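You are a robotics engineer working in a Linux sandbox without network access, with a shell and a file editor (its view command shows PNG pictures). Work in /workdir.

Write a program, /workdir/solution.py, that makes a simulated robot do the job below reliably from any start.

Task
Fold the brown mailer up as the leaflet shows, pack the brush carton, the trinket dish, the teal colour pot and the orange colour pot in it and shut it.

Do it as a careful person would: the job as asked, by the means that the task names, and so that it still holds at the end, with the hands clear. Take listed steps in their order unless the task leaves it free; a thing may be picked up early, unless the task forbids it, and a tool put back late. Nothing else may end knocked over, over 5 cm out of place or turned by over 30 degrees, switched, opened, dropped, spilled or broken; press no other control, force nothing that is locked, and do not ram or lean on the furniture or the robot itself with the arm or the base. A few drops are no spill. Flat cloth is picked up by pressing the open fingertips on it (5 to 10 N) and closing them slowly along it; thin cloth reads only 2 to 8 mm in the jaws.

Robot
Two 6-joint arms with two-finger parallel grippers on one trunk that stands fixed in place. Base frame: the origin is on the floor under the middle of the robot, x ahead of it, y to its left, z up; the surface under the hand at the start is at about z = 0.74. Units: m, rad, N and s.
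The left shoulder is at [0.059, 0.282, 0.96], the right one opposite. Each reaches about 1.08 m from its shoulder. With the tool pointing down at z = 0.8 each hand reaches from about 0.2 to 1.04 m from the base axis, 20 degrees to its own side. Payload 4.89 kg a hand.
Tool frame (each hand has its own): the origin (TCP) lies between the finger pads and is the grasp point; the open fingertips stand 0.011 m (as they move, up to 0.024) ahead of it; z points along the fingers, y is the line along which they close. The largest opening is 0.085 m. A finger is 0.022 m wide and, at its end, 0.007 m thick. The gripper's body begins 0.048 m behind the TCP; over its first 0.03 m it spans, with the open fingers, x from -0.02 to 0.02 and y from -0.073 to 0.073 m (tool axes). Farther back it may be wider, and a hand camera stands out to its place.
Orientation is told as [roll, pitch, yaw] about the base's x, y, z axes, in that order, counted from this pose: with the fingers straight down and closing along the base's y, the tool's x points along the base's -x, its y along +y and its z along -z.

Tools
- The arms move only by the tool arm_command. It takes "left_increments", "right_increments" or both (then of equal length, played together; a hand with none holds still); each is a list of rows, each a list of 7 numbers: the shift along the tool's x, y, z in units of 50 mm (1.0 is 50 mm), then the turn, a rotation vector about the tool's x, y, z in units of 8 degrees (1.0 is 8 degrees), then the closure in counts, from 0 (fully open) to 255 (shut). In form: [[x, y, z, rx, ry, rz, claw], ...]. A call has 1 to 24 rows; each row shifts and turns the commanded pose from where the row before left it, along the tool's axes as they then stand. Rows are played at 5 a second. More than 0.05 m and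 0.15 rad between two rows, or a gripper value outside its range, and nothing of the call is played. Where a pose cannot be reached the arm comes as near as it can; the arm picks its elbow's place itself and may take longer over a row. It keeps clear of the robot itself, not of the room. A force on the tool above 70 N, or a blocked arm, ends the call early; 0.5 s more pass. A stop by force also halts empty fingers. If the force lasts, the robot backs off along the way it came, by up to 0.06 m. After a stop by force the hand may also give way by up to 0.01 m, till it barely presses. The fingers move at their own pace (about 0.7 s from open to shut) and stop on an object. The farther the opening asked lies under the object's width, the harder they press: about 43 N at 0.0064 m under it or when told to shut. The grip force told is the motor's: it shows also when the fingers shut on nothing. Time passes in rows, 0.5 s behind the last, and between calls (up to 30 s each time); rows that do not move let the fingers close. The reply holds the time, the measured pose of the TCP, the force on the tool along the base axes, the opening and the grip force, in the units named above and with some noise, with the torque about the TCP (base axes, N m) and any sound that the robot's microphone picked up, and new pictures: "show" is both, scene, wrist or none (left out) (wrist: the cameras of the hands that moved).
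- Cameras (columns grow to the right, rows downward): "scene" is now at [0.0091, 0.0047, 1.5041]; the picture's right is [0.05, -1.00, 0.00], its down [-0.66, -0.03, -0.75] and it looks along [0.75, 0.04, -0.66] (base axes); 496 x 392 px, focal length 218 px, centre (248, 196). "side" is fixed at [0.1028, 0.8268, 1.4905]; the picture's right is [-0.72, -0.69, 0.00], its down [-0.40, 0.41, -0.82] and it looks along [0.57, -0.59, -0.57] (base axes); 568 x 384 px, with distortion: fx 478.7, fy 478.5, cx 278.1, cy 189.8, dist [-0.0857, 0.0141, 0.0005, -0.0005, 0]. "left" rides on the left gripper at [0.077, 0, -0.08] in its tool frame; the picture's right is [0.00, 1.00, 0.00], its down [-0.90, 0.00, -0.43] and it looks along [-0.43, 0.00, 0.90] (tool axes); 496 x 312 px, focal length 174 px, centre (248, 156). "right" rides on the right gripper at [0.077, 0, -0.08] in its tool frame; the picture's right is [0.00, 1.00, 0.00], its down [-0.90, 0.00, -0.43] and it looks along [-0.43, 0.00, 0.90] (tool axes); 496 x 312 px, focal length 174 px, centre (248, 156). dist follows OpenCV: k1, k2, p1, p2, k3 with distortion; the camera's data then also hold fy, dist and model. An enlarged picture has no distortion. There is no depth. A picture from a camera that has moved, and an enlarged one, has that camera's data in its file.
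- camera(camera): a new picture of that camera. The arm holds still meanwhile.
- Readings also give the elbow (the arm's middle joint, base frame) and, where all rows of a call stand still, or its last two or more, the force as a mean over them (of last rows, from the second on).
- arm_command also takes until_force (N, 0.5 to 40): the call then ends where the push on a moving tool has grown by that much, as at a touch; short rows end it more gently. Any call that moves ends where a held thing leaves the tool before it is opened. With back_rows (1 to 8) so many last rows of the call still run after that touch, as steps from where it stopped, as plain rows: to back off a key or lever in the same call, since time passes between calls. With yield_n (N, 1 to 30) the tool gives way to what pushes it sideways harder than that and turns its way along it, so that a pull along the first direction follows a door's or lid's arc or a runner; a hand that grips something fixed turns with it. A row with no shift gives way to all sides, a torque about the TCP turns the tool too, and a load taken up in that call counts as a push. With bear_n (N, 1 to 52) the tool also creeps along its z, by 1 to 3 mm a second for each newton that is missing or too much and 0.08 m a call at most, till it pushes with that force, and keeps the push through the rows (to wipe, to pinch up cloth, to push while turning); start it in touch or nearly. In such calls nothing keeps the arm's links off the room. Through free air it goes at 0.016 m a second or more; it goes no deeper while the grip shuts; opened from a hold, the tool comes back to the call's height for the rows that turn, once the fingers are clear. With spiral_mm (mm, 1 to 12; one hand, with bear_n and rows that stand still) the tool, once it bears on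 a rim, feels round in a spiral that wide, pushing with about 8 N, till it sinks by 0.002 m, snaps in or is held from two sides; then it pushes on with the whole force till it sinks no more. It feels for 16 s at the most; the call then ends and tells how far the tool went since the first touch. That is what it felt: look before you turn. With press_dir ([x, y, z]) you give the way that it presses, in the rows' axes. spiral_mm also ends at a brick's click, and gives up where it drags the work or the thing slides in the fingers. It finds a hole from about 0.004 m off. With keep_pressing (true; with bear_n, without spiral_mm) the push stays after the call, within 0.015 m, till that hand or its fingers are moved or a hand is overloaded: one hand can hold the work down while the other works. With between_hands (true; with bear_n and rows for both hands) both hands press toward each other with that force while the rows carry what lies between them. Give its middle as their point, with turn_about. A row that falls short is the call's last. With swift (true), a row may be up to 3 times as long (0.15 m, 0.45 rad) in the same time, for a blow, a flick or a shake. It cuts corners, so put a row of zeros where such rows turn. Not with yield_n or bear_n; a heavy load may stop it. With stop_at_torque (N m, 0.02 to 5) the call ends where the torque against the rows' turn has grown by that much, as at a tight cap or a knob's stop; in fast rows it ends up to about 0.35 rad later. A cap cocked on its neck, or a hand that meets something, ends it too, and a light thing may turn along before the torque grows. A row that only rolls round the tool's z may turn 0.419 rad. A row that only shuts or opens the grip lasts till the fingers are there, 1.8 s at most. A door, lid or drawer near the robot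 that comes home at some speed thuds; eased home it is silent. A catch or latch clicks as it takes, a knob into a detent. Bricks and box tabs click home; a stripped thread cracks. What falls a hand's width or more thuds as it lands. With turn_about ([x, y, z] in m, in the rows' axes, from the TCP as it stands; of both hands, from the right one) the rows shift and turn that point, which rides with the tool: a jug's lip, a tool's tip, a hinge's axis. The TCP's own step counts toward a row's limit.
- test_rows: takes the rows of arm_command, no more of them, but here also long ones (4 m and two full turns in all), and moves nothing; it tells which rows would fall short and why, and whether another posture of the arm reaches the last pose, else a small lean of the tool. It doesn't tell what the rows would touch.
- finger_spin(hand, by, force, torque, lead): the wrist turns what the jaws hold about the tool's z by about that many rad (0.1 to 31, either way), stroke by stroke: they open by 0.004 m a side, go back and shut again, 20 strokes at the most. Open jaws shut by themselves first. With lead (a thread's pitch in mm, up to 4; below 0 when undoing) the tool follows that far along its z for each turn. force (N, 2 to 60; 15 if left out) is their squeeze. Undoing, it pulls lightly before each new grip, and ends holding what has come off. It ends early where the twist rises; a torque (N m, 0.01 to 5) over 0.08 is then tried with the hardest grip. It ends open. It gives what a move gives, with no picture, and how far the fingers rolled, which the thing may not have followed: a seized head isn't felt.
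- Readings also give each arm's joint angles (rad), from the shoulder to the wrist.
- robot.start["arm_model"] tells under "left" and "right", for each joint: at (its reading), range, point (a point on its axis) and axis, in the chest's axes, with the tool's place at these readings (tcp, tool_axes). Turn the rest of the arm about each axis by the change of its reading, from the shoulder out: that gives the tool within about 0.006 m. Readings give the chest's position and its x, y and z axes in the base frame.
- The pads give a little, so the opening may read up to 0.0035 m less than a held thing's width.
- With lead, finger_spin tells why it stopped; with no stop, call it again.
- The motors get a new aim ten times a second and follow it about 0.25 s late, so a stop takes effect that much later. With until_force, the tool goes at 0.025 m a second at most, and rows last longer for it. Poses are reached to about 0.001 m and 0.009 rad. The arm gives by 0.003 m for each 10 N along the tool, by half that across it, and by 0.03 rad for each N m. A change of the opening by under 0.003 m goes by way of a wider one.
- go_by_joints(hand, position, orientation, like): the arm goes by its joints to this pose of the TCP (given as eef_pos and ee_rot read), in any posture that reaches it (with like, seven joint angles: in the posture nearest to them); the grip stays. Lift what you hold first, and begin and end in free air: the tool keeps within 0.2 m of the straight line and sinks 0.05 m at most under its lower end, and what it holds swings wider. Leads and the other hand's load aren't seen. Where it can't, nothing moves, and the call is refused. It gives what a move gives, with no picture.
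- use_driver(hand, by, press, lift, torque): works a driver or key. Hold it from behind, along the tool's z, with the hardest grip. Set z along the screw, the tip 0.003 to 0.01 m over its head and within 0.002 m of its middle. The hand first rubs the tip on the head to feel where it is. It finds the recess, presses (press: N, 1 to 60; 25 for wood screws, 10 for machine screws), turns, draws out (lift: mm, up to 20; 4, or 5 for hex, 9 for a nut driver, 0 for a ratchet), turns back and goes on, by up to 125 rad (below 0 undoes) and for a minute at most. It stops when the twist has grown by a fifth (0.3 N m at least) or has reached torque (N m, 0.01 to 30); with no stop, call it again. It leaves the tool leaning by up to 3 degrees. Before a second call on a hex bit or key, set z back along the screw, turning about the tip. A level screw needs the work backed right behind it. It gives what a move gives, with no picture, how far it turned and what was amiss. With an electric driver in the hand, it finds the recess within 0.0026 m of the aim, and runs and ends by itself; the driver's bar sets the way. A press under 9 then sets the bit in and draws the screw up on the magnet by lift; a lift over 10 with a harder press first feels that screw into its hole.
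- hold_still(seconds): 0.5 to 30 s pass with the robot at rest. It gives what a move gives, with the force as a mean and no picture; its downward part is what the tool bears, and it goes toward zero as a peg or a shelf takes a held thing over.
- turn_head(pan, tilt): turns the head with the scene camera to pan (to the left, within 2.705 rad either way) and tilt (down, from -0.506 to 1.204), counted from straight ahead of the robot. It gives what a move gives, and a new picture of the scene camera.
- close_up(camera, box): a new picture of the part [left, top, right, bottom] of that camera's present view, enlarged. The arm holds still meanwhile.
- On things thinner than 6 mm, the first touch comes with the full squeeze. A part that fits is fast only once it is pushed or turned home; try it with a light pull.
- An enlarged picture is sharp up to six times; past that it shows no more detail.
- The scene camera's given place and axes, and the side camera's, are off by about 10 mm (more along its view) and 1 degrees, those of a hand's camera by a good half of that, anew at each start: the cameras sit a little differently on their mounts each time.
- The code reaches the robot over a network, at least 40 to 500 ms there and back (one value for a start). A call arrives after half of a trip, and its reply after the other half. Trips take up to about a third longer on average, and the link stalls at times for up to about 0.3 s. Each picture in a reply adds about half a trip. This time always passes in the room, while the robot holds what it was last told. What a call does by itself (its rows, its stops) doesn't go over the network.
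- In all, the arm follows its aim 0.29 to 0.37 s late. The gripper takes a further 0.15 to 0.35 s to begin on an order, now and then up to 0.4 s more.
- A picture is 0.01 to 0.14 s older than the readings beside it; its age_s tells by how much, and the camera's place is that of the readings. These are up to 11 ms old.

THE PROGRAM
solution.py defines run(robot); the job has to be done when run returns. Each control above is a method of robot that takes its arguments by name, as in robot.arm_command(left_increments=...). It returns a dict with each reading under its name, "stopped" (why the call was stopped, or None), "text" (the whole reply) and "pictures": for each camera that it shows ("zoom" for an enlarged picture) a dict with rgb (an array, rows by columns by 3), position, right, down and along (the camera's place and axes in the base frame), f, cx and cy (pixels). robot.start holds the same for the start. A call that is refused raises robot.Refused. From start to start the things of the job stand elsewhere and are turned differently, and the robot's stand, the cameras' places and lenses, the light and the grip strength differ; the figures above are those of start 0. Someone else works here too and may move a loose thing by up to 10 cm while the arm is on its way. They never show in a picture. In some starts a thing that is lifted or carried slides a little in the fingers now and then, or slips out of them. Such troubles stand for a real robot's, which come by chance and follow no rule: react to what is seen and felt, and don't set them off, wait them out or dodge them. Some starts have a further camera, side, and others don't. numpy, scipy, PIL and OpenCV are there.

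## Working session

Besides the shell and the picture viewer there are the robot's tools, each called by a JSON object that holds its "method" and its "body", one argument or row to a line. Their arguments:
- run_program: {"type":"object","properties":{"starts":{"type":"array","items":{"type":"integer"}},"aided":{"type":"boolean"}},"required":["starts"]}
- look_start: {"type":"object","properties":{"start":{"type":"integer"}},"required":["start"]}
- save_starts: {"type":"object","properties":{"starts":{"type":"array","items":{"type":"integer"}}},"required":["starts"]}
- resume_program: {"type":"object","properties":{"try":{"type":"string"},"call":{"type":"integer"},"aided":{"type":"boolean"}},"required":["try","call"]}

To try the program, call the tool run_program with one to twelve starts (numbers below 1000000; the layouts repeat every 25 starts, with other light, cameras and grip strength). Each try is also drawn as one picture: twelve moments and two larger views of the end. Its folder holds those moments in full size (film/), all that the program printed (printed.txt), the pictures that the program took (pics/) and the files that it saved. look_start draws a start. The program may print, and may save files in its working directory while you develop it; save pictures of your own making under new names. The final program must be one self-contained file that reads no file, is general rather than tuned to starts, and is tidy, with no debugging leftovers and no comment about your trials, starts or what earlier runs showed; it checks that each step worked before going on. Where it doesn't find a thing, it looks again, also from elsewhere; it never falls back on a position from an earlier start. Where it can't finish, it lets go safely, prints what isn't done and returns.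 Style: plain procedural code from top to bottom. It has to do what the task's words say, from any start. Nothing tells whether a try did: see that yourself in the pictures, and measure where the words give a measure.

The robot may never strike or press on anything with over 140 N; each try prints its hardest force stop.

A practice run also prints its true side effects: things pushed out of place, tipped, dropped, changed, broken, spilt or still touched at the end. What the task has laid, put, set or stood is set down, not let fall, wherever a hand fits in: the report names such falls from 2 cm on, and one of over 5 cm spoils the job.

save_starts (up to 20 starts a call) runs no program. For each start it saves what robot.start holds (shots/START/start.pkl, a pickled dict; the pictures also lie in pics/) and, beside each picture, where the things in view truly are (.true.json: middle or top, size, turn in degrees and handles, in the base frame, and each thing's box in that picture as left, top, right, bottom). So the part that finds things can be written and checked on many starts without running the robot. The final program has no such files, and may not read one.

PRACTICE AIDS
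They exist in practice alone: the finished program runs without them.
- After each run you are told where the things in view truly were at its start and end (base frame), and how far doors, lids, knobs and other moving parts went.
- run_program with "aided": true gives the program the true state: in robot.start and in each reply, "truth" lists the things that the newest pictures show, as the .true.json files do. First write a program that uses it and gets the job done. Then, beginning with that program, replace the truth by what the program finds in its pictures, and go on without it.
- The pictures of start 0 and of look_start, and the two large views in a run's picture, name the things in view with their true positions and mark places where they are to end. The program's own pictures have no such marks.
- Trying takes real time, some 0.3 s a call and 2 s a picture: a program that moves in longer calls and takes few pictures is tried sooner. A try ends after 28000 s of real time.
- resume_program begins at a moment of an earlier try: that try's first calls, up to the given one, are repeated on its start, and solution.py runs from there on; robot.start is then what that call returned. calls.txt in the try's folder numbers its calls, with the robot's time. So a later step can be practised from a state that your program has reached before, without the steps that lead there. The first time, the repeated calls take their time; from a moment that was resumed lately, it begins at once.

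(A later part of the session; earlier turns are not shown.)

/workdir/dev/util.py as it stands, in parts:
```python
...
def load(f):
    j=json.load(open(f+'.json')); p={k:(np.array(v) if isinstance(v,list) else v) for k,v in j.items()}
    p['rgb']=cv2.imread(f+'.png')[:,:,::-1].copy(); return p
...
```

```bash
cd /workdir; for r in 021 022 023 025 026; do echo "== $r"; sed -n '/^def run/,$p' runs/${r}_start0/solution.py | cut -c1-230; done; for r in 017 023 026 027 028 033 034; do echo "== $r"; cut -c1-210 runs/${r}_start0/printed.txt | grep -v '^[a-z_ ]*:' | head -42 | sed 's/  */ /g'; done | cut -c1-190 | head -150
```

```text
== 021
def run(robot):
    init(robot,(0.70,0.0),-90)
    back_wall("right"); refront("right"); go(right=[up("right",60),P("right",230,100,130,-90,40,20)])
== 022
def run(robot):
    init(robot,(0.701,0.001),-89.3); h="right"
    ear(h,1); go(right=up(h,60)); ear(h,-1); h="left"
    go(left=[up(h,40),P(h,230,100,120,-90,40,10)],right=up("right",80)); free(); base_hold("right")
    ear(h,1); go(left=up(h,60)); ear(h,-1); go(left=up(h,60)); see("ears")
    side_lift(h); side_roll(h); robot.camera(camera="side")
== 023
def run(robot):
    init(robot,(0.7025,0.000),-89.3); h="left"; c=(-90,0,40)
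    go(right=up("right",100)); free()
    go(left=P(h,88.5,0,20,-90,0,0,gcount(12)),step=2); see("near",c,120,hands=[h])
    go(left=P(h,88.5,0,20,-90,0,0,255)); print("width",S["last"][h+"_width"]); see("pinch",c,120,hands=[h])
    for z in (16,12,8,4):
        go(left=P(h,88.5,0,z,-90,0,0,255),step=2); print("width",S["last"][h+"_width"]); see("drag",c,120,hands=[h])
    go(**{h:[P(h,88.5,0,12,-90,0,0,gcount(25))]}); go(**{h:up(h,90)}); see("off",c,120)
== 025
def run(robot):
    init(robot,(0.702,0.000),-89.3); h="left"; c=(-90,0,40)
    side_raise(h)
== 026
def run(robot):
    init(robot,(0.7025,0.000),-89.3); h="left"; c=(-90,0,40)
    side_close(h)
== 017
width 0.0024
moved t42.0 L[-297.7 69.1 199.3] f[0.5 0.5 0.1] R[ 50.3 -59.3 12.6] f[-0.2 0. 0.3] F=90 Lfe=-8 Rfe=-8 box[ 1. -3. 1.] 0 tilt0
held t47.6 L[-60.6 82. 5.8] f[-0.6 -8.2 23.5] R[ 49.8 -59.3 12.8] f[-2.2 1.9 0. ] F=90 Lwg=1 Rfe=-8 box[-0. -3. 1.] 0 tilt0
swung t52.5 L[-60.5 82.4 5.7] f[-0.4 -6.5 23.4] R[ 50.5 -4.1 103.9] f[-0.9 0.5 -3. ] B=56 F=64 Lbe=1 Low=1 Lwg=1 Rfe=-8 box[ 1. 22. 47.] 0 tilt56
back t58.4 L[-140.5 -10.9 60.5] f[ 0.3 -0.1 -0.5] R[ 49.5 -59.2 12.8] f[0.4 0.5 1.7] F=90 Lbe=1 Lfe=-8 Low=1 Rfe=-8 box[-0. -3. 1.] 0 tilt0
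ready t71.2 L[-140.5 -10.5 6.3] f[-1.4 -6.9 28.7] R[168.9 222.3 29.6] f[ 0.4 0.1 -0.1] B=22 F=84 Lbe=1 Lfe=-8 Liw=1 Lwg=1 Lwt=-1 box[-0. -3. 1.] 0 tilt0
under t73.0 L[-143.9 -11.2 6.3] f[-9.1 -9.7 29.1] R[ 66.8 225. 35.7] f[21.5 14.3 6.7] F=84 Lbe=1 Lfe=-8 Lid=16 Liw=1 Lwt=-1 Rwg=11 box[-4. 1. 1.] 2 tilt0
90 t76.3 L[-143.6 -10.4 6.3] f[-8.3 -8.2 29. ] R[ 57.2 55. 169.7] f[ 0. 0.7 -1.3] Lbe=-1 Lfe=-8 Lid=20 Liw=2 Low=2 Lwg=1 Lwt=3 Rwg=8 box[-4. 1. 14.] 2 tilt6
150 t82.6 L[-143.4 -10.2 6.3] f[-7.4 -8.4 28.9] R[ 57.7 -76.5 107. ] f[-0.1 0.2 0.4] Lbe=-1 Lfe=-8 Lid=18 Liw=2 Lwg=1 Lwt=-1 Rfe=-8 Rwg=8 box[-3. 2. 1.] 2 tilt0
rel t87.6 L[-143.3 -10.1 6.3] f[-6.8 -8.6 28.8] R[199.1 140.5 148.3] f[ 0.5 0.1 -0.9] B=74 F=84 Lbe=-1 Lfe=-8 Liw=2 Lwg=1 Lwt=-1 Rwg=8 box[-3. 2. 1.] 2 tilt0
box [702. 3.1] -88.0
== 023
near t212.7 L[-88.6 0.1 19.4] f[-0.5 0.5 0.3] B=85 F=86 Lbe=90 Lfe=90 Lid=1 Liw=134 Low=90 Lwg=1 Lwt=29 box[-5. 2.6 3. ] 0 tilt1
width 0.0064
pinch t219.0 L[-88.6 -0. 19.4] f[ 0.7 -0. -0.4] F=86 Lbe=90 Lfe=90 Lid=1 Liw=125 Low=90 Lwg=1 Lwt=54 Rfe=92 box[0. 2.5 4. ] 0 tilt0
width 0.0064
drag t220.4 L[-88.6 -0.1 16. ] f[ 0.5 -0. 0.6] B=85 F=86 Lbe=90 Lfe=90 Lid=1 Liw=125 Low=90 Lwg=1 Lwt=55 box[0. 2.5 1. ] 0 tilt0
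width 0.0064
drag t221.9 L[-88.6 -0.1 15.6] f[-1.5 -1.7 8.1] B=85 F=86 Lbe=90 Lfe=90 Lid=1 Liw=124 Low=90 Lwg=1 Lwt=55 box[0. 2.5 1. ] 0 tilt0
width 0.0064
drag t223.3 L[-88.3 0.8 12.7] f[-0.9 -1.7 10.9] B=85 F=86 Lbe=90 Lfe=90 Lid=1 Liw=124 Low=90 Lwg=1 Lwt=55 box[0. 2.5 1. ] 0 tilt0
width 0.0064
drag t224.7 L[-88. 0.9 9.2] f[-1. -1.6 11.9] B=85 F=86 Lbe=90 Lfe=90 Lid=1 Liw=124 Low=90 Lwg=1 Lwt=55 box[0. 2.5 1. ] 0 tilt0
off t228.0 L[-88.1 -0.3 101.4] f[-0.1 -0.2 -0.5] R[23. -3.7 92.6] f[-1. -0.8 -0.7] B=85 F=86 Lbe=89 Lfe=89 Liw=111 Low=88 Lwt=37 Rbe=92 Rfe=92 box[-13. 0.7 84. ] 0 tilt6
== 026
in t217.2 L[-76.6 0.7 56.3] f[-0.1 0.7 -0.6] R[24.6 -2.5 3.9] f[ 3.1 -1.6 21.2] B=84 F=86 Lbe=90 Lfe=95 Lid=1 Liw=23 Low=89 Lwg=1 Lwt=51 Rbe=92 Rfe=93
down t222.3 L[-80.9 -0.4 21.6] f[1.5 0.2 0.4] R[24.6 -2.4 3.9] f[ 1.8 -1.7 21.3] B=85 F=86 Lbe=89 Lfe=89 Lid=1 Liw=57 Low=89 Lwg=1 Lwt=96 Rbe=92 Rfe=93
 stopped stopped in row 3 (left hand): the held thing left the tool; the commanded pose is now the measured one
0.0169
close t226.1 L[-84. -0.3 14.1] f[0.3 0.2 0.2] R[24.2 -2.6 4.7] f[-0.2 0. 2.1] B=86 F=86 Lbe=89 Lfe=89 Lid=1 Liw=74 Low=89 Lwg=1 Lwt=92 Rbe=92 Rfe=93
0.009
close t228.2 L[-88.3 0.3 14.9] f[-1.7 0. 2. ] R[24.6 -2.9 4.7] f[ 1.3 -1. 1.8] B=86 F=86 Lbe=90 Lfe=90 Lid=1 Liw=103 Low=90 Lwg=1 Lwt=73 Rbe=92 Rfe=92
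0.0062
close t230.0 L[-89.1 0.2 14.6] f[-0.4 0.4 3.1] R[24.5 -2.9 4.7] f[0.1 0.5 1.2] B=86 F=86 Lbe=90 Lfe=90 Lid=1 Liw=106 Low=90 Lwg=1 Lwt=74 Rbe=92 Rfe=92
0.0062
close t231.8 L[-89.1 0.1 14.5] f[-0.6 -1.7 4.1] R[24.3 -2.8 4.8] f[ 0.2 -0. 1.6] B=86 F=86 Lbe=90 Lfe=90 Lid=1 Liw=106 Low=90 Lwg=1 Lwt=74 Rbe=92 Rfe=92
open t234.5 L[-89.1 0. 16. ] f[ 0.4 -0.4 -0.4] R[24.4 -2.9 4.7] f[-0. -0.6 2.2] B=86 F=86 Lbe=90 Lfe=90 Lid=1 Liw=101 Low=90 Lwg=1 Lwt=78 Rbe=92 Rfe=92
off t237.6 L[-71.3 1.2 104.5] f[ 0.3 0.1 -0.4] R[24.4 -2.9 4.7] f[ 0.5 -0.6 2. ] B=86 F=86 Lbe=90 Lfe=90 Lid=1 Liw=100 Low=90 Lwg=1 Lwt=79 Rbe=92 Rfe=92
== 027
9.54 times; it has an f, cx and cy of its own
above t241.2 L[-87.7 -10.3 61.9] f[-0.8 1. -0.5] R[24.6 -2.4 4.5] f[ 0.9 -0.9 2.4] B=86 F=86 Lbe=90 Lfe=90 Lid=1 Liw=100 Low=90 Lwg=1 Lwt=79 Rbe=92 Rfe=92 box[1. 1.5 1. ] 0 tilt0
press t243.1 L[-87.6 -10.5 57. ] f[-1.2 0. 0.2] R[24.6 -2.4 4.5] f[-0.1 -0.4 1.7] B=86 F=86 Lbe=90 Lfe=90 Lid=1 Liw=100 Low=90 Lwg=1 Lwt=79 Rbe=92 Rfe=92 box[1. 1.5 1. ] 0 tilt0
press t244.4 L[-87.3 -10.1 56. ] f[-0.1 -0.6 3.1] R[24.6 -2.4 4.5] f[0.4 0.7 1.5] B=86 F=86 Lbe=90 Lfe=90 Lid=1 Liw=92 Low=90 Lwg=1 Lwt=87 Rbe=92 Rfe=92 box[1. 1.5 1. ] 0 tilt0
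 !! ['heard: click, click']
press t245.6 L[-87.2 -10.1 55.6] f[-0.7 -0.8 5.6] R[24.6 -2.4 4.5] f[-0. -0.3 1.3] B=86 F=86 Lbe=90 Lfe=90 Lid=1 Liw=90 Low=90 Lwg=1 Lwt=90 Rbe=92 Rfe=92 box[1. 1.5 1. ] 0 tilt0
press t246.9 L[-86.9 -10.1 55.5] f[-0.7 -1.9 10.4] R[24.6 -2.4 4.5] f[-0.1 0.7 1.3] B=86 F=86 Lbe=90 Lfe=90 Lid=1 Liw=90 Low=90 Lwg=1 Lwt=90 Rbe=92 Rfe=92 box[1. 1.5 1. ] 0 tilt0
press t248.2 L[-86.7 -10.3 55.5] f[ 0.1 -3.6 14.5] R[24.6 -2.5 4.6] f[-0.6 1.4 1. ] B=86 F=86 Lbe=90 Lfe=90 Lid=1 Liw=90 Low=90 Lwg=1 Lwt=90 Rbe=92 Rfe=92 box[1. 1.5 1. ] 0 tilt0
left joints allow a turn about the tool's z of: [1.745, -4.189]
head pan, tilt: [0.049, 0.724]
off t249.8 L[-88.2 -10.5 130.2] f[-0.5 -0.6 -0.2] R[24.6 -2.6 4.5] f[ 0.6 -0. 1.3] B=86 F=86 Lfe=90 Lid=1 Liw=90 Low=90 Lwg=1 Lwt=90 Rbe=92 Rfe=92 box[1. 1.5 1. ] 0 tilt0
box [703.9 -0.9] -88.9
pushed t263.8 L[-24.6 -1.6 3.8] f[-3.5 -6.4 25.5] R[212.7 0.4 1.3] f[12.2 1.3 0.3] B=86 F=86 Lbe=90 Lfe=90 Lid=1 Liw=90 Low=90 Lwt=90 Riw=1 Rwt=1
lift t268.6 L[-25.3 -1.4 3.9] f[-3.6 -5.9 25.6] R[191.8 0.7 41.3] f[4.8 0.6 4.7] B=86 F=86 Lbe=90 Lfe=90 Lid=1 Liw=90 Low=90 Lwt=90 Rbe=92 Riw=44 Rwt=10
let t270.1 L[-25.2 -1.4 3.9] f[-6. -4.4 26.9] R[232.5 0.8 45.4] f[-0. -0.2 -0.6] B=86 F=86 Lbe=90 Lfe=90 Lid=1 Liw=90 Low=90 Lwt=90 Rfe=92 Riw=18
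over t277.8 L[-25. -1.2 3.9] f[-4.2 -4.8 24.9] R[82.1 -9.9 66.1] f[0.4 0.6 1.1] B=86 F=86 Lbe=90 Lfe=90 Liw=90 Low=90 Lwt=90 Rfe=92 Riw=41 Row=91 Rwt=13
ridge t279.3 L[-25. -1.1 3.9] f[-5.4 -4.2 25.5] R[87.8 -9.9 63. ] f[-0.4 0.7 2.9] B=86 F=86 Lbe=90 Lfe=90 Liw=90 Low=90 Lwt=90 Rfe=93 Riw=40 Row=91 Rwt=12
press t280.7 L[-25. -1. 3.9] f[-3.9 -3.2 25.6] R[88.1 -9.3 60.8] f[-0. -1.9 5.9] B=86 F=86 Lbe=90 Lfe=90 Liw=90 Low=90 Lwt=90 Rfe=93 Riw=44 Row=91 Rwt=15
press t282.4 L[-25. -1. 3.9] f[-3.2 -3.1 24.5] R[86.7 -9.2 60. ] f[-0.2 -1.4 11.8] B=86 F=86 Lbe=90 Lfe=90 Liw=90 Low=90 Lwt=90 Rfe=98 Riw=35 Row=91 Rwt=30 box[-0.9 1.1 1. ] -0 tilt0
press t284.0 L[-24.9 -1. 3.9] f[-3.4 -2.9 23.9] R[85.6 -9.1 57.3] f[-1.1 -2.3 12.4] B=86 F=86 Lfe=90 Liw=90 Low=90 Lwt=90 Rbe=92 Rfe=93 Riw=22 Row=89 Rwt=72 box[-0.9 1.1 1. ] -0 tilt0
press t285.7 L[-24.9 -0.9 3.9] f[-3.2 -2.9 25.8] R[85.9 -9.2 56.2] f[-0.5 -3.2 13.3] B=86 F=86 Lfe=90 Liw=90 Low=90 Lwt=90 Rbe=92 Rfe=93 Riw=22 Row=88 Rwt=87 box[-0.9 1.1 1. ] -0 tilt0
press t287.2 L[-24.9 -0.9 3.9] f[-2.4 -2.5 23.9] R[86.5 -9. 55.5] f[ 0.1 -2.3 18.3] B=86 F=86 Lfe=90 Liw=90 Low=90 Lwt=90 Rbe=92 Rfe=93 Riw=18 Row=88 Rwt=92 box[-0.9 1.1 1. ] -0 tilt0
free t290.0 L[-24.8 -0.8 3.9] f[-4.1 -4.3 26.1] R[168.9 -9.6 90.6] f[ 0.6 -0.1 0. ] B=86 F=86 Lbe=90 Lfe=90 Lid=1 Liw=90 Low=90 Lwt=90 Riw=20 Row=50
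== 028
in t296.1 L[-24.1 -1.1 3.8] f[-4.1 -2.9 25.4] R[77.2 -0.9 55.6] f[ 1. 0.3 -0.2] B=86 F=86 Lfe=90 Liw=90 Low=90 Lwt=89 Rbe=92 Rfe=92 Riw=23 Row=88 Rwt=53
down t299.4 L[-24.1 -1. 3.8] f[-2.7 -2.7 25.6] R[81. 0.7 20.9] f[1.1 0.3 3. ] B=86 F=86 Lfe=90 Liw=90 Low=90 Lwt=89 Rbe=92 Rfe=92 Riw=56 Row=90 Rwt=99
0.0175
close t301.1 L[-24. -1. 3.8] f[-2.7 -2.9 24.3] R[83.5 -0.1 18.8] f[-0.6 -0.2 8.4] B=86 F=86 Lfe=90 Liw=90 Low=90 Lwt=89 Rbe=89 Rfe=90 Riw=63 Row=89 Rwt=100
0.0131
close t303.1 L[-24. -1. 3.8] f[-2.6 -1.2 25.3] R[86.1 -0.1 19. ] f[-2.8 0.3 8.7] B=86 F=86 Lfe=90 Liw=90 Low=90 Lwt=89 Rbe=89 Rfe=89 Riw=87 Row=89 Rwt=83
0.0062
close t305.0 L[-24. -1. 3.8] f[-2.4 -1.6 24.7] R[88.7 0. 18.8] f[ 2.3 -0.7 9.5] B=86 F=86 Lfe=90 Liw=90 Low=90 Lwt=89 Rbe=90 Rfe=90 Riw=107 Row=90 Rwt=74
0.0062
close t306.5 L[-24. -0.9 3.8] f[-1.9 -1.9 24.6] R[88.8 0.1 18.6] f[ 2.3 -2.2 11.8] B=86 F=86 Lfe=90 Liw=90 Low=90 Lwt=89 Rbe=90 Rfe=90 Riw=106 Row=90 Rwt=74
open t308.7 L[-23.9 -0.9 3.8] f[-2.2 -2.1 24.5] R[88.7 -0.5 16.9] f[-0.4 -0.2 -0.6] B=86 F=86 Lfe=90 Liw=90 Low=90 Lwt=89 Rbe=90 Rfe=90 Riw=100 Row=90 Rwt=79
off t311.8 L[-23.9 -0.8 3.8] f[-3.2 -2.2 26.2] R[ 70.5 -0.5 105.9] f[-0. -0.3 -0.2] B=86 F=86 Lfe=90 Lid=1 Liw=90 Low=90 Lwt=89 Riw=100 Row=90 Rwt=79
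 !! ['heard: click, click']
click t317.5 L[-23.7 -0.8 3.8] f[-2.5 -1.6 25.8] R[ 88.2 -10.4 55.7] f[-0. -2. 9.2] B=86 F=86 Lfe=90 Liw=90 Low=90 Lwt=89 Rbe=90 Rfe=90 Riw=91 Row=90 Rwt=89
box [704.9 -1.1] -89.2
width 0.0022
wing30 t333.2 L[-120.4 54. 87.9] f[1. 1.5 0.1] R[ 47.3 -59.8 36.1] f[-0.1 -0.9 -0.2] F=86 Lfe=90 Liw=90 Low=90 Lwg=21 Lwt=89 Rbe=90 Rfe=90 Riw=91 Row=90 Rwt=89 box[-1.1 -1.8 1. ] 0 tilt0
wing70 t335.4 L[-104.9 30.8 87.9] f[-0.3 1.4 -0.4] R[ 47.4 -59.6 36.1] f[ 0.5 -1.2 0.1] F=86 Lfe=90 Liw=90 Low=90 Lwg=62 Lwt=89 Rbe=90 Rfe=90 Riw=91 Row=90 Rwt=89
wing110 t337.6 L[-78.8 25.3 87.8] f[-1.1 0.1 1. ] R[ 47.8 -59.4 36.1] f[ 1.3 -0.4 1.1] F=86 Lfe=90 Liw=90 Low=90 Lwg=101 Lwt=89 Rbe=90 Rfe=90 Riw=91 Row=90 Rwt=89
wing135 t340.0 L[-65.8 28.8 87.5] f[-1.9 -1.4 -0.2] R[ 47.7 -59.4 36.2] f[ 1.4 0.2 -0.9] F=86 Lfe=90 Lid=1 Liw=90 Low=90 Lwg=126 Lwt=89 Rfe=90 Riw=91 Row=90 Rwt=89
rel t342.9 L[-167.4 47.7 125.1] f[-0.4 -0.1 -0.5] R[ 47.5 -59.4 36. ] f[0.4 0.2 0.1] B=86 F=86 Lwg=65 Lwt=89 Rbe=90 Rfe=90 Riw=91 Row=90 Rwt=89
width 0.0021
wing30 t358.2 L[-47.5 -58.7 34.8] f[ 0.9 -1. -0.5] R[120.4 53.9 88.3] f[-0.2 1.7 0.3] F=86 Lfe=90 Liw=90 Low=90 Lwg=65 Lwt=89 Rbe=90 Riw=91 Row=90 Rwg=23 Rwt=89
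wing70 t360.4 L[-47.7 -58.6 34.9] f[ 0.2 -1.4 -0.5] R[104.6 30.8 88.7] f[0.3 1.2 0.2] F=86 Lfe=90 Liw=90 Low=90 Lwt=89 Rbe=90 Rfe=90 Riw=91 Row=90 Rwg=61 Rwt=89
wing110 t362.9 L[-48. -58.2 35.1] f[-0.6 0.3 0. ] R[78.7 24.8 88.4] f[ 1. -0.3 0.4] F=86 Lfe=90 Liw=90 Low=90 Lwt=89 Rbe=90 Rfe=90 Riw=91 Row=90 Rwg=98 Rwt=89 box[-2.1 1.2 1. ] 1 tilt0
wing135 t366.0 L[-47.9 -58.2 35.2] f[-0.4 -0.5 -0.3] R[65.2 28.4 87.9] f[ 1. -1.2 0.8] F=86 Lfe=90 Liw=90 Low=90 Lwt=89 Rbe=90 Rfe=90 Riw=91 Row=90 Rwg=123 Rwt=89 box[-2.1 1.2 1. ] 1 tilt0
rel t368.9 L[-47.5 -58.2 35.1] f[ 0.5 0.1 -0.5] R[166. 47.3 127. ] f[-0.5 0.6 -0.2] B=86 F=86 Lfe=90 Liw=90 Low=90 Lwg=65 Lwt=89 Rbe=90 Rwg=66 Rwt=89 box[-1.1 0.2 1. ] 1 tilt0
== 033
width 0.0022
wing t434.8 L[-46.3 47.8 88.5] f[-0.1 -0.8 0.3] R[ 44.3 -57.8 36.2] f[0.1 0.7 0.1] F=86 Lid=-4 Lwg=163
rel t438.1 L[-155.9 30.5 127. ] f[-0.2 -0.6 0.1] R[ 44.1 -57.9 36.1] f[ 0.9 0.3 -0.5] B=86 F=86 Lwg=94
width 0.0019
wing t459.9 L[-46.3 -58.6 35.5] f[-0.5 0.8 0. ] R[46.4 49.1 89.7] f[ 0.3 -1. -0.3] F=86 Lid=-4 Rwg=167
rel t463.0 L[-46.2 -58.8 35.5] f[-0.3 0.1 0. ] R[156.5 30.7 126.5] f[-0.3 -0.6 0.5] B=86 F=86 Lwg=94 Rwg=97
box [705. 0.1] -88.0
width 0.0022
105 t476.2 L[-46. -58.3 35.9] f[-0.1 2.8 0.7] R[ 33.9 63.4 162.3] f[-0.1 -0.9 -0.1] F=86 Lid=-8 Lwg=94 Rwg=97 Tk=104
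rel t481.5 L[-45.8 -58.7 35.6] f[ 0.4 1. -0.3] R[ 34.4 2.6 214.9] f[0. 0. 0.] B=84 F=86 Lwg=94 Rwg=97 Tk=53
down t485.8 L[-46. -58.5 35.4] f[-0.7 0. 0.3] R[ -0.4 62.9 166.3] f[0.4 0.5 1.9] F=86 Lid=8 Lwg=94 Rwg=97 Tk=86
(15, 92) t491.5 L[-146.9 -70.5 122.5] f[-0.4 0.2 -0.3] R[ -1. 32.9 151. ] f[0.2 0.3 0.9] B=84 Lid=16 Lwg=94 Rwg=97 Tk=92
(30, 92) t493.5 L[-146.8 -70.5 122.5] f[-0.1 -0.5 0.3] R[ -0.2 6.4 128. ] f[ 0.3 -0.2 0.9] B=84 F=86 Lid=28 Lwg=94 Rwg=97 Tk=94
(40, 93) t495.0 L[-146.9 -70.5 122.4] f[-0.4 0. -0.1] R[ -1.4 -9. 113.8] f[-0.8 0.4 1.4] B=85 F=86 Lid=44 Lwg=94 Rwg=97 Tk=93 box[-1. -2. 1.] 0 tilt0
(50, 96) t497.4 L[-146.9 -70.5 122.5] f[-0.1 -0.1 -0.2] R[ -1. -17.3 102.4] f[-0.1 -1.7 1.6] B=85 F=86 Lid=54 Lwg=94 Rwg=97 Tk=90
(60, 100) t500.4 L[-146.9 -70.5 122.5] f[-0.1 -0.3 -0.4] R[ -0.7 -22.1 88.4] f[-0.3 -0.9 0.7] F=86 Lid=67 Lwg=94 Rwg=97 Tk=79 box[0.4 9. 1. ] 0 tilt0
(66, 100) t502.5 L[-146.9 -70.6 122.5] f[-0.3 0. -0.3] R[ -0.5 -25.8 81.3] f[-0.2 -0.8 0.4] F=86 Lid=73 Lwg=94 Rwg=97 Tk=70 box[ 0.5 12. 1. ] 0 tilt0
(71, 98) t504.4 L[-146.8 -70.5 122.5] f[-0.3 0.2 -0.1] R[ -1.6 -28.5 75.3] f[ 0.5 -1. 0.9] F=86 Lid=78 Lwg=94 Rwg=97 Tk=66 box[ 0.5 12. 1. ] 0 tilt0
(76, 96) t506.3 L[-146.8 -70.5 122.5] f[-0.7 -0.2 0.3] R[ -1.6 -30.7 69.4] f[ 0.3 -0.7 0.8] F=86 Lid=82 Lwg=94 Rwg=97 Tk=60 box[ 0.5 12. 1. ] 0 tilt0
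off t509.4 L[-146.8 -70.6 122.5] f[ 0.4 -0.5 0.3] R[ -0.5 -32.2 133.6] f[-0.5 0.2 0.6] F=86 Lid=48 Lwg=94 Rwg=97 Tk=54 box[ 0.5 12. 1. ] 0 tilt0
== 034
stop t499.1 L[-11.4 69.7 24.1] f[-0.1 0.1 -0.5] R[ -0.2 6.3 127.7] f[-0.4 0.9 0.9] B=84 Lid=27 Lwg=94 Rwg=97 Tk=95
(40, 93) t501.9 L[-11.1 69.3 24. ] f[0.2 0.1 0.5] R[ 0.1 -9.8 112.4] f[-0. -1.2 2.2] B=84 Lid=44 Lwg=94 Rwg=97 Tk=95 box[ 1. -4. 1.] 0 tilt0
(50, 96) t504.3 L[-11.2 69.4 24. ] f[-0.3 0.3 0.7] R[ 0.1 -17.9 100.2] f[0. 0.8 1.5] B=85 F=86 Lid=55 Lwg=94 Rwg=97 Tk=94 box[ 1. -2. 1.] 0 tilt0
(60, 100) t506.5 L[-11.1 69.5 24. ] f[ 0.1 1.4 -0.4] R[ -0.7 -23.9 87.1] f[ 0.3 -1.8 1.5] B=85 F=86 Lid=66 Lwg=94 Rwg=97 Tk=96
(66, 100) t508.4 L[-11.2 69.5 23.9] f[ 0.1 1.3 -0.9] R[ -0.5 -27.4 79.7] f[ 0.6 -2.2 1.9] B=85 F=86 Lid=71 Lwg=94 Rwg=97 Tk=95
(71, 98) t510.3 L[-11.1 69.4 24. ] f[0.1 0.5 0. ] R[ -0.4 -29.7 73.6] f[-0.1 -0.6 0.4] B=85 F=86 Lid=76 Lwg=94 Rwg=97 Tk=95
(76, 96) t512.2 L[-11.1 69.3 24. ] f[-0.8 -0.2 1. ] R[ -0.2 -31.2 68.6] f[ 0.6 -0.4 0.8] B=85 F=86 Lid=81 Lwg=94 Rwg=97 Tk=97
off t515.3 L[-11.1 69.3 23.8] f[-0.3 0.3 0.3] R[ -0.3 -32.2 132. ] f[ 0.3 0.2 -0.4] B=85 F=86 Lid=81 Lwg=94 Tk=91
press t521.5 L[-150.4 99.4 89.2] f[-0.1 0.6 0.2] R[ -0.3 -35.3 80.3] f[ 0.5 -0.2 1.1] F=86 Lid=82 Lwg=94 Rwg=97 Tk=91
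press t523.1 L[-150.4 99.4 89.2] f[ 0.5 -0.5 -0.3] R[ -0.4 -35.2 65. ] f[ 0.2 0.1 -0.4] F=86 Lid=90 Lwg=94 Rwg=97 Tk=87
press t524.6 L[-150.4 99.4 89.2] f[-0.2 1.1 0.4] R[ -0.5 -35.2 58.1] f[-0.1 -0.5 0.9] F=86 Lid=94 Lwg=94 Rwg=97 Tk=84
press t525.8 L[-150.4 99.4 89.2] f[-0.1 0.6 0.1] R[ -0.6 -35.1 55. ] f[-0.1 0.5 1.4] F=86 Lid=96 Lwg=94 Rwg=97 Tk=83
press t527.0 L[-150.4 99.4 89.2] f[ 0.3 -0.1 0.5] R[ -0.7 -35.2 52.8] f[-0.4 0.8 0.5] F=86 Lid=97 Lwg=94 Rwg=97 Tk=82
off t535.2 L[-150.4 99.4 89.2] f[-0.6 0.3 1.2] R[ -0.2 -35.1 120. ] f[ 0.1 -0.8 -0.4] F=86 Lid=97 Lwg=94 Rwg=97 Tk=82
later t546.2 L[-150.4 99.4 89.2] f[-0. -0. 0.] R[ -0.3 -35.1 120.1] f[-0.1 -0. 0.1] F=86 Lid=97 Lwg=94 Rwg=97 Tk=82
```

```bash
cd /workdir; for r in 012 013 021 022 031; do echo "== $r"; cut -c1-200 runs/${r}_start0/printed.txt | sed 's/  */ /g' | head -14; done | cut -c1-170; python - <<'EOF'
import pickle
M=pickle.load(open('/workdir/shots/0/start.pkl','rb'))['arm_model']['left']
for k,v in M.items(): print(k,v)
EOF
cat dev/p1.py | sed -n '/^def move_both/,/^def move(/p' >/dev/null; grep -h "stopped\|short" runs/0*/printed.txt | cut -c1-200 | sed 's/[0-9.]\+/N/g' | sort | uniq -c | sort -rn | head
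```

```text
== 012
box [751.9 48.2] -93.9
pushed t11.0 L[-15.6 26.5 6. ] f[-1.1 -4.4 30.8] R[ 24.3 -119.2 1.2] f[ 0.6 -6.5 0.3] box[0.1 2.1 1. ] -0 tilt0
45 t15.4 L[-15.6 26.7 5.9] f[-1. -4.3 31.2] R[ 24. -105.2 36.4] f[ 1.6 -7.6 3.8] F=41 box[0.1 2.1 1. ] -0 tilt0
150 t26.2 L[-15.6 26.9 5.9] f[-0.2 -3.5 31. ] R[ 50.4 -31. 21.5] f[-0.1 -0.1 0.1] F=20 box[0.1 2.1 1. ] -0 tilt0
rel t29.0 L[-15.6 27. 5.9] f[-0.6 -2.7 30.6] R[ 50.1 -96.5 81.3] f[ 0.1 -0.2 -0.1] F=20 box[0.1 2.1 1. ] -0 tilt0
box [753. 48.8] -93.9
width 0.0002
pinched t37.4 L[-248.9 -1.4 200. ] f[ 0. -0. 0.] R[ 40.9 -56.2 23.3] f[-0.2 0. 0.1] F=20
turned t52.2 L[277.2 -48.6 199.9] f[-0.5 -0.2 -0.1] R[ 40.4 -55.7 23.6] f[-0.1 -0.3 0.3] F=20 box[ 29. -33. 1.] -184 tilt0
let go t55.5 L[277.3 -48.5 199.9] f[-0.6 -0.1 0.4] R[ 40.7 -56.7 125.3] f[ 1.2 -0.3 -0.9] F=20 box[ 29. -33. 1.] -184 tilt0
box [753. 48.8] -93.9
== 013
box [751.9 48.2] -93.9
pushed t12.0 L[-15.7 26.2 5.7] f[ 0.1 -6.1 31.8] R[ 24.3 -119.5 0.2] f[-0. -8.3 2.6] 
45 t16.4 L[-15.8 26.7 5.7] f[-1.2 -3.5 30.8] R[ 24.4 -105.6 36.2] f[ 1.9 -9.1 5.4] F=42 box[0.1 2.1 1. ] -0 tilt0
let t18.4 L[-15.6 26.8 5.6] f[-1. -4.3 31.7] R[ 24.1 -131. 7.2] f[ 0.7 0.2 -0.6] F=16 box[0.1 2.1 1. ] -0 tilt0
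150 t27.2 L[-15.5 27.1 5.7] f[-0.8 -2.6 30.7] R[ 50. -31.4 23.2] f[ 1.1 -4. 4.7] F=147 Lfe=-23 Rfe=-23 box[0.1 2.1 1. ] -0 tilt0
rel t29.6 L[-15.5 27.2 5.6] f[-1.1 -2.6 30.6] R[ 50.4 -95.8 81.3] f[0.1 0. 0.4] F=84 Lfe=-8 Rfe=-8 box[0.1 2.1 1. ] -0 tilt0
box [753. 48.4] -93.8
width 0.002
pinched t40.9 L[-249.7 -0. 199.4] f[ 0.1 -0.1 -0.1] R[ 0.2 -58.3 12.5] f[ 0. 0.1 -0.2] F=90 Lfe=-8 Rfe=-8 box[-0.5 -2. 1. ] -0 tilt0
lifted t42.1 L[-249.7 -0. 199.3] f[ 0.3 -0.1 -0.3] R[ -0.4 -59.3 52.3] f[-0.2 -0. 0. ] F=77 Lfe=-8 Rfe=-8 box[-0.4 -3. 34. ] -0 tilt8
 !! ['right hand out of reach, approached as far as the arm can: row 15 (row 15: joint 6 at its end (1 is at the shoulder); short by 0.005 m and 0.122 rad)']
 stopped None
turned t47.6 L[267.5 -49.4 199.4] f[0. 0. 0.3] R[-47.7 -27.8 52.4] f[ 0.1 0.1 -0.2] B=1 F=77 Lfe=-8 Rfe=-8 box[ 7. -14. 33.] -76 tilt8
 !! ['right hand out of reach, approached as far as the arm can: row 1 (row 1: joint 6 at its end (1 is at the shoulder); short by 0.007 m and 0.122 rad)']
== 021
swung t51.8 L[-61.5 83.2 6. ] f[-0.5 -3.8 22.9] R[ 49.8 10.7 112.5] f[ 1.7 -1.1 -0.1] B=64 F=55 Lbe=1 Low=1 Lwg=1 Rfe=-8 box[ 0. 29. 52.] 0 tilt65
ready t68.0 L[-131. -11.9 7.4] f[ 0.8 -7.9 31. ] R[108.9 225.4 43.2] f[ 0.3 -0.2 -0.4] F=84 Lbe=1 Lfe=-8 Lwt=2 box[-0. -2. 1.] 0 tilt0
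under t69.7 L[-131. -11.8 7.5] f[ 1.2 -7.4 30.3] R[ 63.1 222. 42.2] f[-0.4 0.7 -0.2] F=84 Lbe=1 Lfe=-8 Lwt=2 box[-0. -2. 1.] 0 tilt0
90 t73.2 L[-131. -11.7 7.4] f[ 0.7 -7.1 30.4] R[ 64.1 68. 170.1] f[ 0. 0.6 -0.1] F=84 Lfe=-8 Lid=8 Low=2 Lwg=1 Lwt=2 box[-1. -2. 4.] 0 tilt2
150 t85.9 L[-130.9 -11.3 7.7] f[ 0.6 -6.2 30.3] R[29.9 19.2 23.2] f[2.4 0.2 8. ] B=155 F=83 Lbe=-39 Lfe=-8 Lwg=1 Lwt=2 Rbe=-39 box[-1. -2. 1.] 0 tilt0
rel t90.3 L[-130.9 -11.2 7.7] f[-0.7 -6. 30.8] R[199. 149.3 169.8] f[ 0.4 -0.1 0.1] B=93 F=83 Lbe=-18 Lfe=-8 Lid=1 Lwg=1 Lwt=2 box[-1. -2. 1.] 0 tilt0
front t105.7 L[-131.2 -10.4 7.3] f[ 0.6 -3.1 29.6] R[ 39.1 -26.1 17.2] f[-0.1 -1.7 8.1] B=92 F=158 Lbe=-18 Lfe=-51 Lid=1 Lwt=2 Rfe=-51 box[-1. 1. 1.] 1 tilt0
rel t108.3 L[-131.2 -10.3 7.3] f[ 0.1 -3.6 29.3] R[ 39.4 -100.3 90.1] f[-0. -0.4 -1.3] B=92 F=94 Lbe=-18 Lfe=-25 Lid=1 Lwg=1 Lwt=2 Rfe=-25 box[-1. 1. 1.] 1 tilt0
== 022
 !! ['right hand out of reach, approached as far as the arm can: row 3 (row 3: joint 3 at its end (1 is at the shoulder); short by 0.02 m and 0.07 rad)']
 stopped None
ear1 t121.4 L[-130.4 -9.5 7.4] f[ 1.4 -2.4 29.9] R[58.4 37.9 12. ] f[ 0.2 -0.3 -0.1] B=83 Lbe=-18 Lfe=-25 Lwt=2 Rbe=164
rel t124.5 L[-130.4 -9.5 7.4] f[ 1. -1.8 28.8] R[152.9 24.4 55.6] f[-0.4 0.7 -0.5] Lbe=-18 Lfe=-25 Lwt=2 Rbe=92
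ear-1 t135.2 L[-130.5 -9.4 7.4] f[ 1.5 -2.2 29.6] R[ 58.3 -38.7 13.6] f[-0. 0.4 0.3] F=85 Lbe=-18 Lfe=-25 Lwt=2 Rbe=92 Rfe=167 Rwt=1
rel t138.1 L[-130.5 -9.4 7.4] f[ 0.1 -1.6 29.3] R[149.8 -29.9 59.2] f[-0.3 0.2 0. ] Lbe=-18 Lfe=-25 Lwt=2 Rbe=92 Rfe=93 Rwt=1
 !! ['left hand out of reach, approached as far as the arm can: row 4 (row 4: joint 3 at its end (1 is at the shoulder); short by 0.012 m and 0.052 rad)']
 stopped None
ear1 t160.0 L[-57.9 37.7 12.3] f[-0.2 -0.4 -0.1] R[24.8 -2.3 3.9] f[ 1.7 -5.5 22.2] B=84 F=85 Lbe=164 Lfe=-25 Lwg=1 Lwt=1 Rbe=92 Rfe=93
rel t163.7 L[-151.4 23.3 54.3] f[0.3 0.3 0.3] R[24.8 -2.1 3.9] f[ 0.6 -4.5 22.3] B=84 F=85 Lbe=92 Lwg=1 Lwt=1 Rbe=92 Rfe=93
ear-1 t174.5 L[-56.8 -39.7 12.9] f[ 0.2 0.4 -0.2] R[24.7 -1.8 3.9] f[ 1.1 -4.8 21.9] B=84 F=86 Lbe=92 Lfe=171 Lid=1 Lwt=1 Rbe=92 Rfe=93 box[-1. 1. 1.] 0 tilt0
rel t177.4 L[-147.7 -29.3 58.2] f[ 0.2 -0.1 -0.9] R[24.6 -1.7 3.9] f[ 2.1 -3.1 20.7] B=84 F=86 Lbe=92 Lfe=95 Lwt=1 Rbe=92 Rfe=93 box[-1. 1. 1.] 0 tilt0
ears t178.8 L[-147.8 -28.5 118. ] f[0.3 0.2 0.1] R[24.6 -1.7 3.9] f[ 1.6 -3.4 21.8] B=84 F=86 Lbe=92 Lfe=95 Lid=1 Lwg=1 Rbe=92 Rfe=93 Rwt=1 box[-1. 1. 1.] 0 tilt0
pushed t185.8 L[-211.8 -0.9 0.4] f[-12. 1.1 -0.7] R[25.6 -1.4 4. ] f[ 4.3 -4.1 21.5] B=84 F=86 Lid=1 Liw=1 Rbe=92 Rfe=93 Rwt=1 box[1. 1. 1.] 0 tilt0
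== 031
width 36.7
load [-0.07, 0.1, -0.32]
down t341.1 L[-231. -20.8 149. ] f[ 0.2 -0. 0.4] R[48.8 20.8 17.5] f[ 0.2 -0.3 -0.1] B=86 F=86 Lid=1 Liw=90 Rbe=90 Rfe=90 Riw=91 Row=90 Rwt=89
placed t347.0 L[-230.1 -20.6 149.2] f[0.6 0.5 0.2] R[231.4 -27.2 109.2] f[ 0.1 -0.4 0.3] Lfe=90 Low=90 Lwg=1 Lwt=89 Rbe=90 Rfe=90 Riw=91 Row=90 Rwt=89
[('colour pot', [48.0, 20.0, 12.0], -89, 0)]
width 36.8
load [0.02, 0.23, -0.33]
down t363.2 L[-230.8 -20.7 149.2] f[ 0.8 -0.3 0. ] R[ 49.4 -22.3 17.6] f[-0.1 0.1 0.2] B=86 F=86 Lfe=90 Lid=1 Rbe=90 Rfe=90 Riw=91 Row=90 Rwt=89
placed t368.8 L[-230.5 -20.6 149.3] f[-0.4 0.7 -0.6] R[231.9 -25.9 110.3] f[0. 1.3 0.7] Lfe=90 Low=90 Lwg=1 Lwt=89 Rbe=90 Rfe=90 Riw=91 Row=90 Rwt=89
[('colour pot', [48.0, 20.0, 12.0], -89, 0), ('colour pot', [50.0, -21.0, 12.0], -68, 0)]
width 26.4
load [0.11, -0.06, -0.15]
down t386.8 L[-21.9 30.6 19. ] f[ 0.7 -0.5 7. ] R[232.1 -26. 110.3] f[-0.2 -0.6 -0.1] B=86 F=86 Lid=1 Low=90 Lwg=1 Lwt=89 Rbe=90 Riw=91 Row=90 Rwt=89
placed t394.3 L[-231.8 -24.7 109.4] f[-0.7 -1. 0. ] R[231.9 -25.7 110.2] f[-0. -0.3 -0.1] Lfe=90 Liw=90 Low=90 Lwg=1 Lwt=89 Rfe=90 Riw=91 Row=90 Rwt=89
at [0.00367, 0.41312, 0.0, 1.40272, 1.81584, 1.57045, 0.00367]
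range [[-2.96706, 2.96706], [-1.65806, 1.95477], [0.0, 0.0], [0.03491, 2.86234], [-1.15192, 4.76475], [-2.96706, 2.96706], [-3.05433, 3.05433]]
point [[0.06, 0.42, 0.0], [0.0595, 0.282, 0.0], [0.0595, 0.282, 0.0], [0.2306, 0.4124, 0.3893], [0.6109, 0.411, 0.2942], [0.6104, 0.284, 0.2942], [0.7104, 0.2836, 0.1942]]
axis [[0.0, 0.0, -1.0], [0.0037, 1.0, 0.0], [0.0, 0.0, 0.0], [0.0037, 1.0, 0.0], [-0.0037, -1.0, 0.0], [1.0, -0.0037, 0.0001], [-0.0001, 0.0003, 1.0]]
slides [False, False, False, False, False, False, False]
tcp [0.7104, 0.2835, 0.0522]
tool_axes [[-1.0, 0.0, -0.0001], [0.0, 1.0, -0.0003], [0.0001, -0.0003, -1.0]]
     11 {'stopped': None, 'text': 'right hand would fall short: row N (row N: joint N at its end (N is at the shoulder); short by N m and N rad; no clear posture reaches the last pose from here)', 'righ
     11 {'stopped': None, 'text': 'left hand would fall short: row N (row N: joint N at its end (N is at the shoulder); short by N m and N rad; no clear posture reaches the last pose from here)', 'left 
      9   stopped None
      4   stopped stopped in row N (right hand): the held thing left the tool; the commanded pose is now the measured one
      4   !! ['right hand out of reach, approached as far as the arm can: row N (row N: joint N at its end (N is at the shoulder); short by N m and N rad)']
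      4   !! ['left hand out of reach, approached as far as the arm can: row N (row N: joint N at its end (N is at the shoulder); short by N m and N rad)']
      3   stopped stopped in row N (left hand): the held thing left the tool; the commanded pose is now the measured one
      2 stopped stopped in row N (right hand): the force on the tool changed by as much as was asked; the commanded pose now lies on the row's line, as far along as the tool got
      2   stopped stopped in row N (right hand): the force on the tool passed its limit at N N (the readings are from after the stop); the commanded pose is now the measured one
      1 {'stopped': None, 'text': 'right hand would fall short: row N (row N: joint N at its end (N is at the shoulder); short by N m and N rad; no clear posture reaches the last pose from here)', 'right
```

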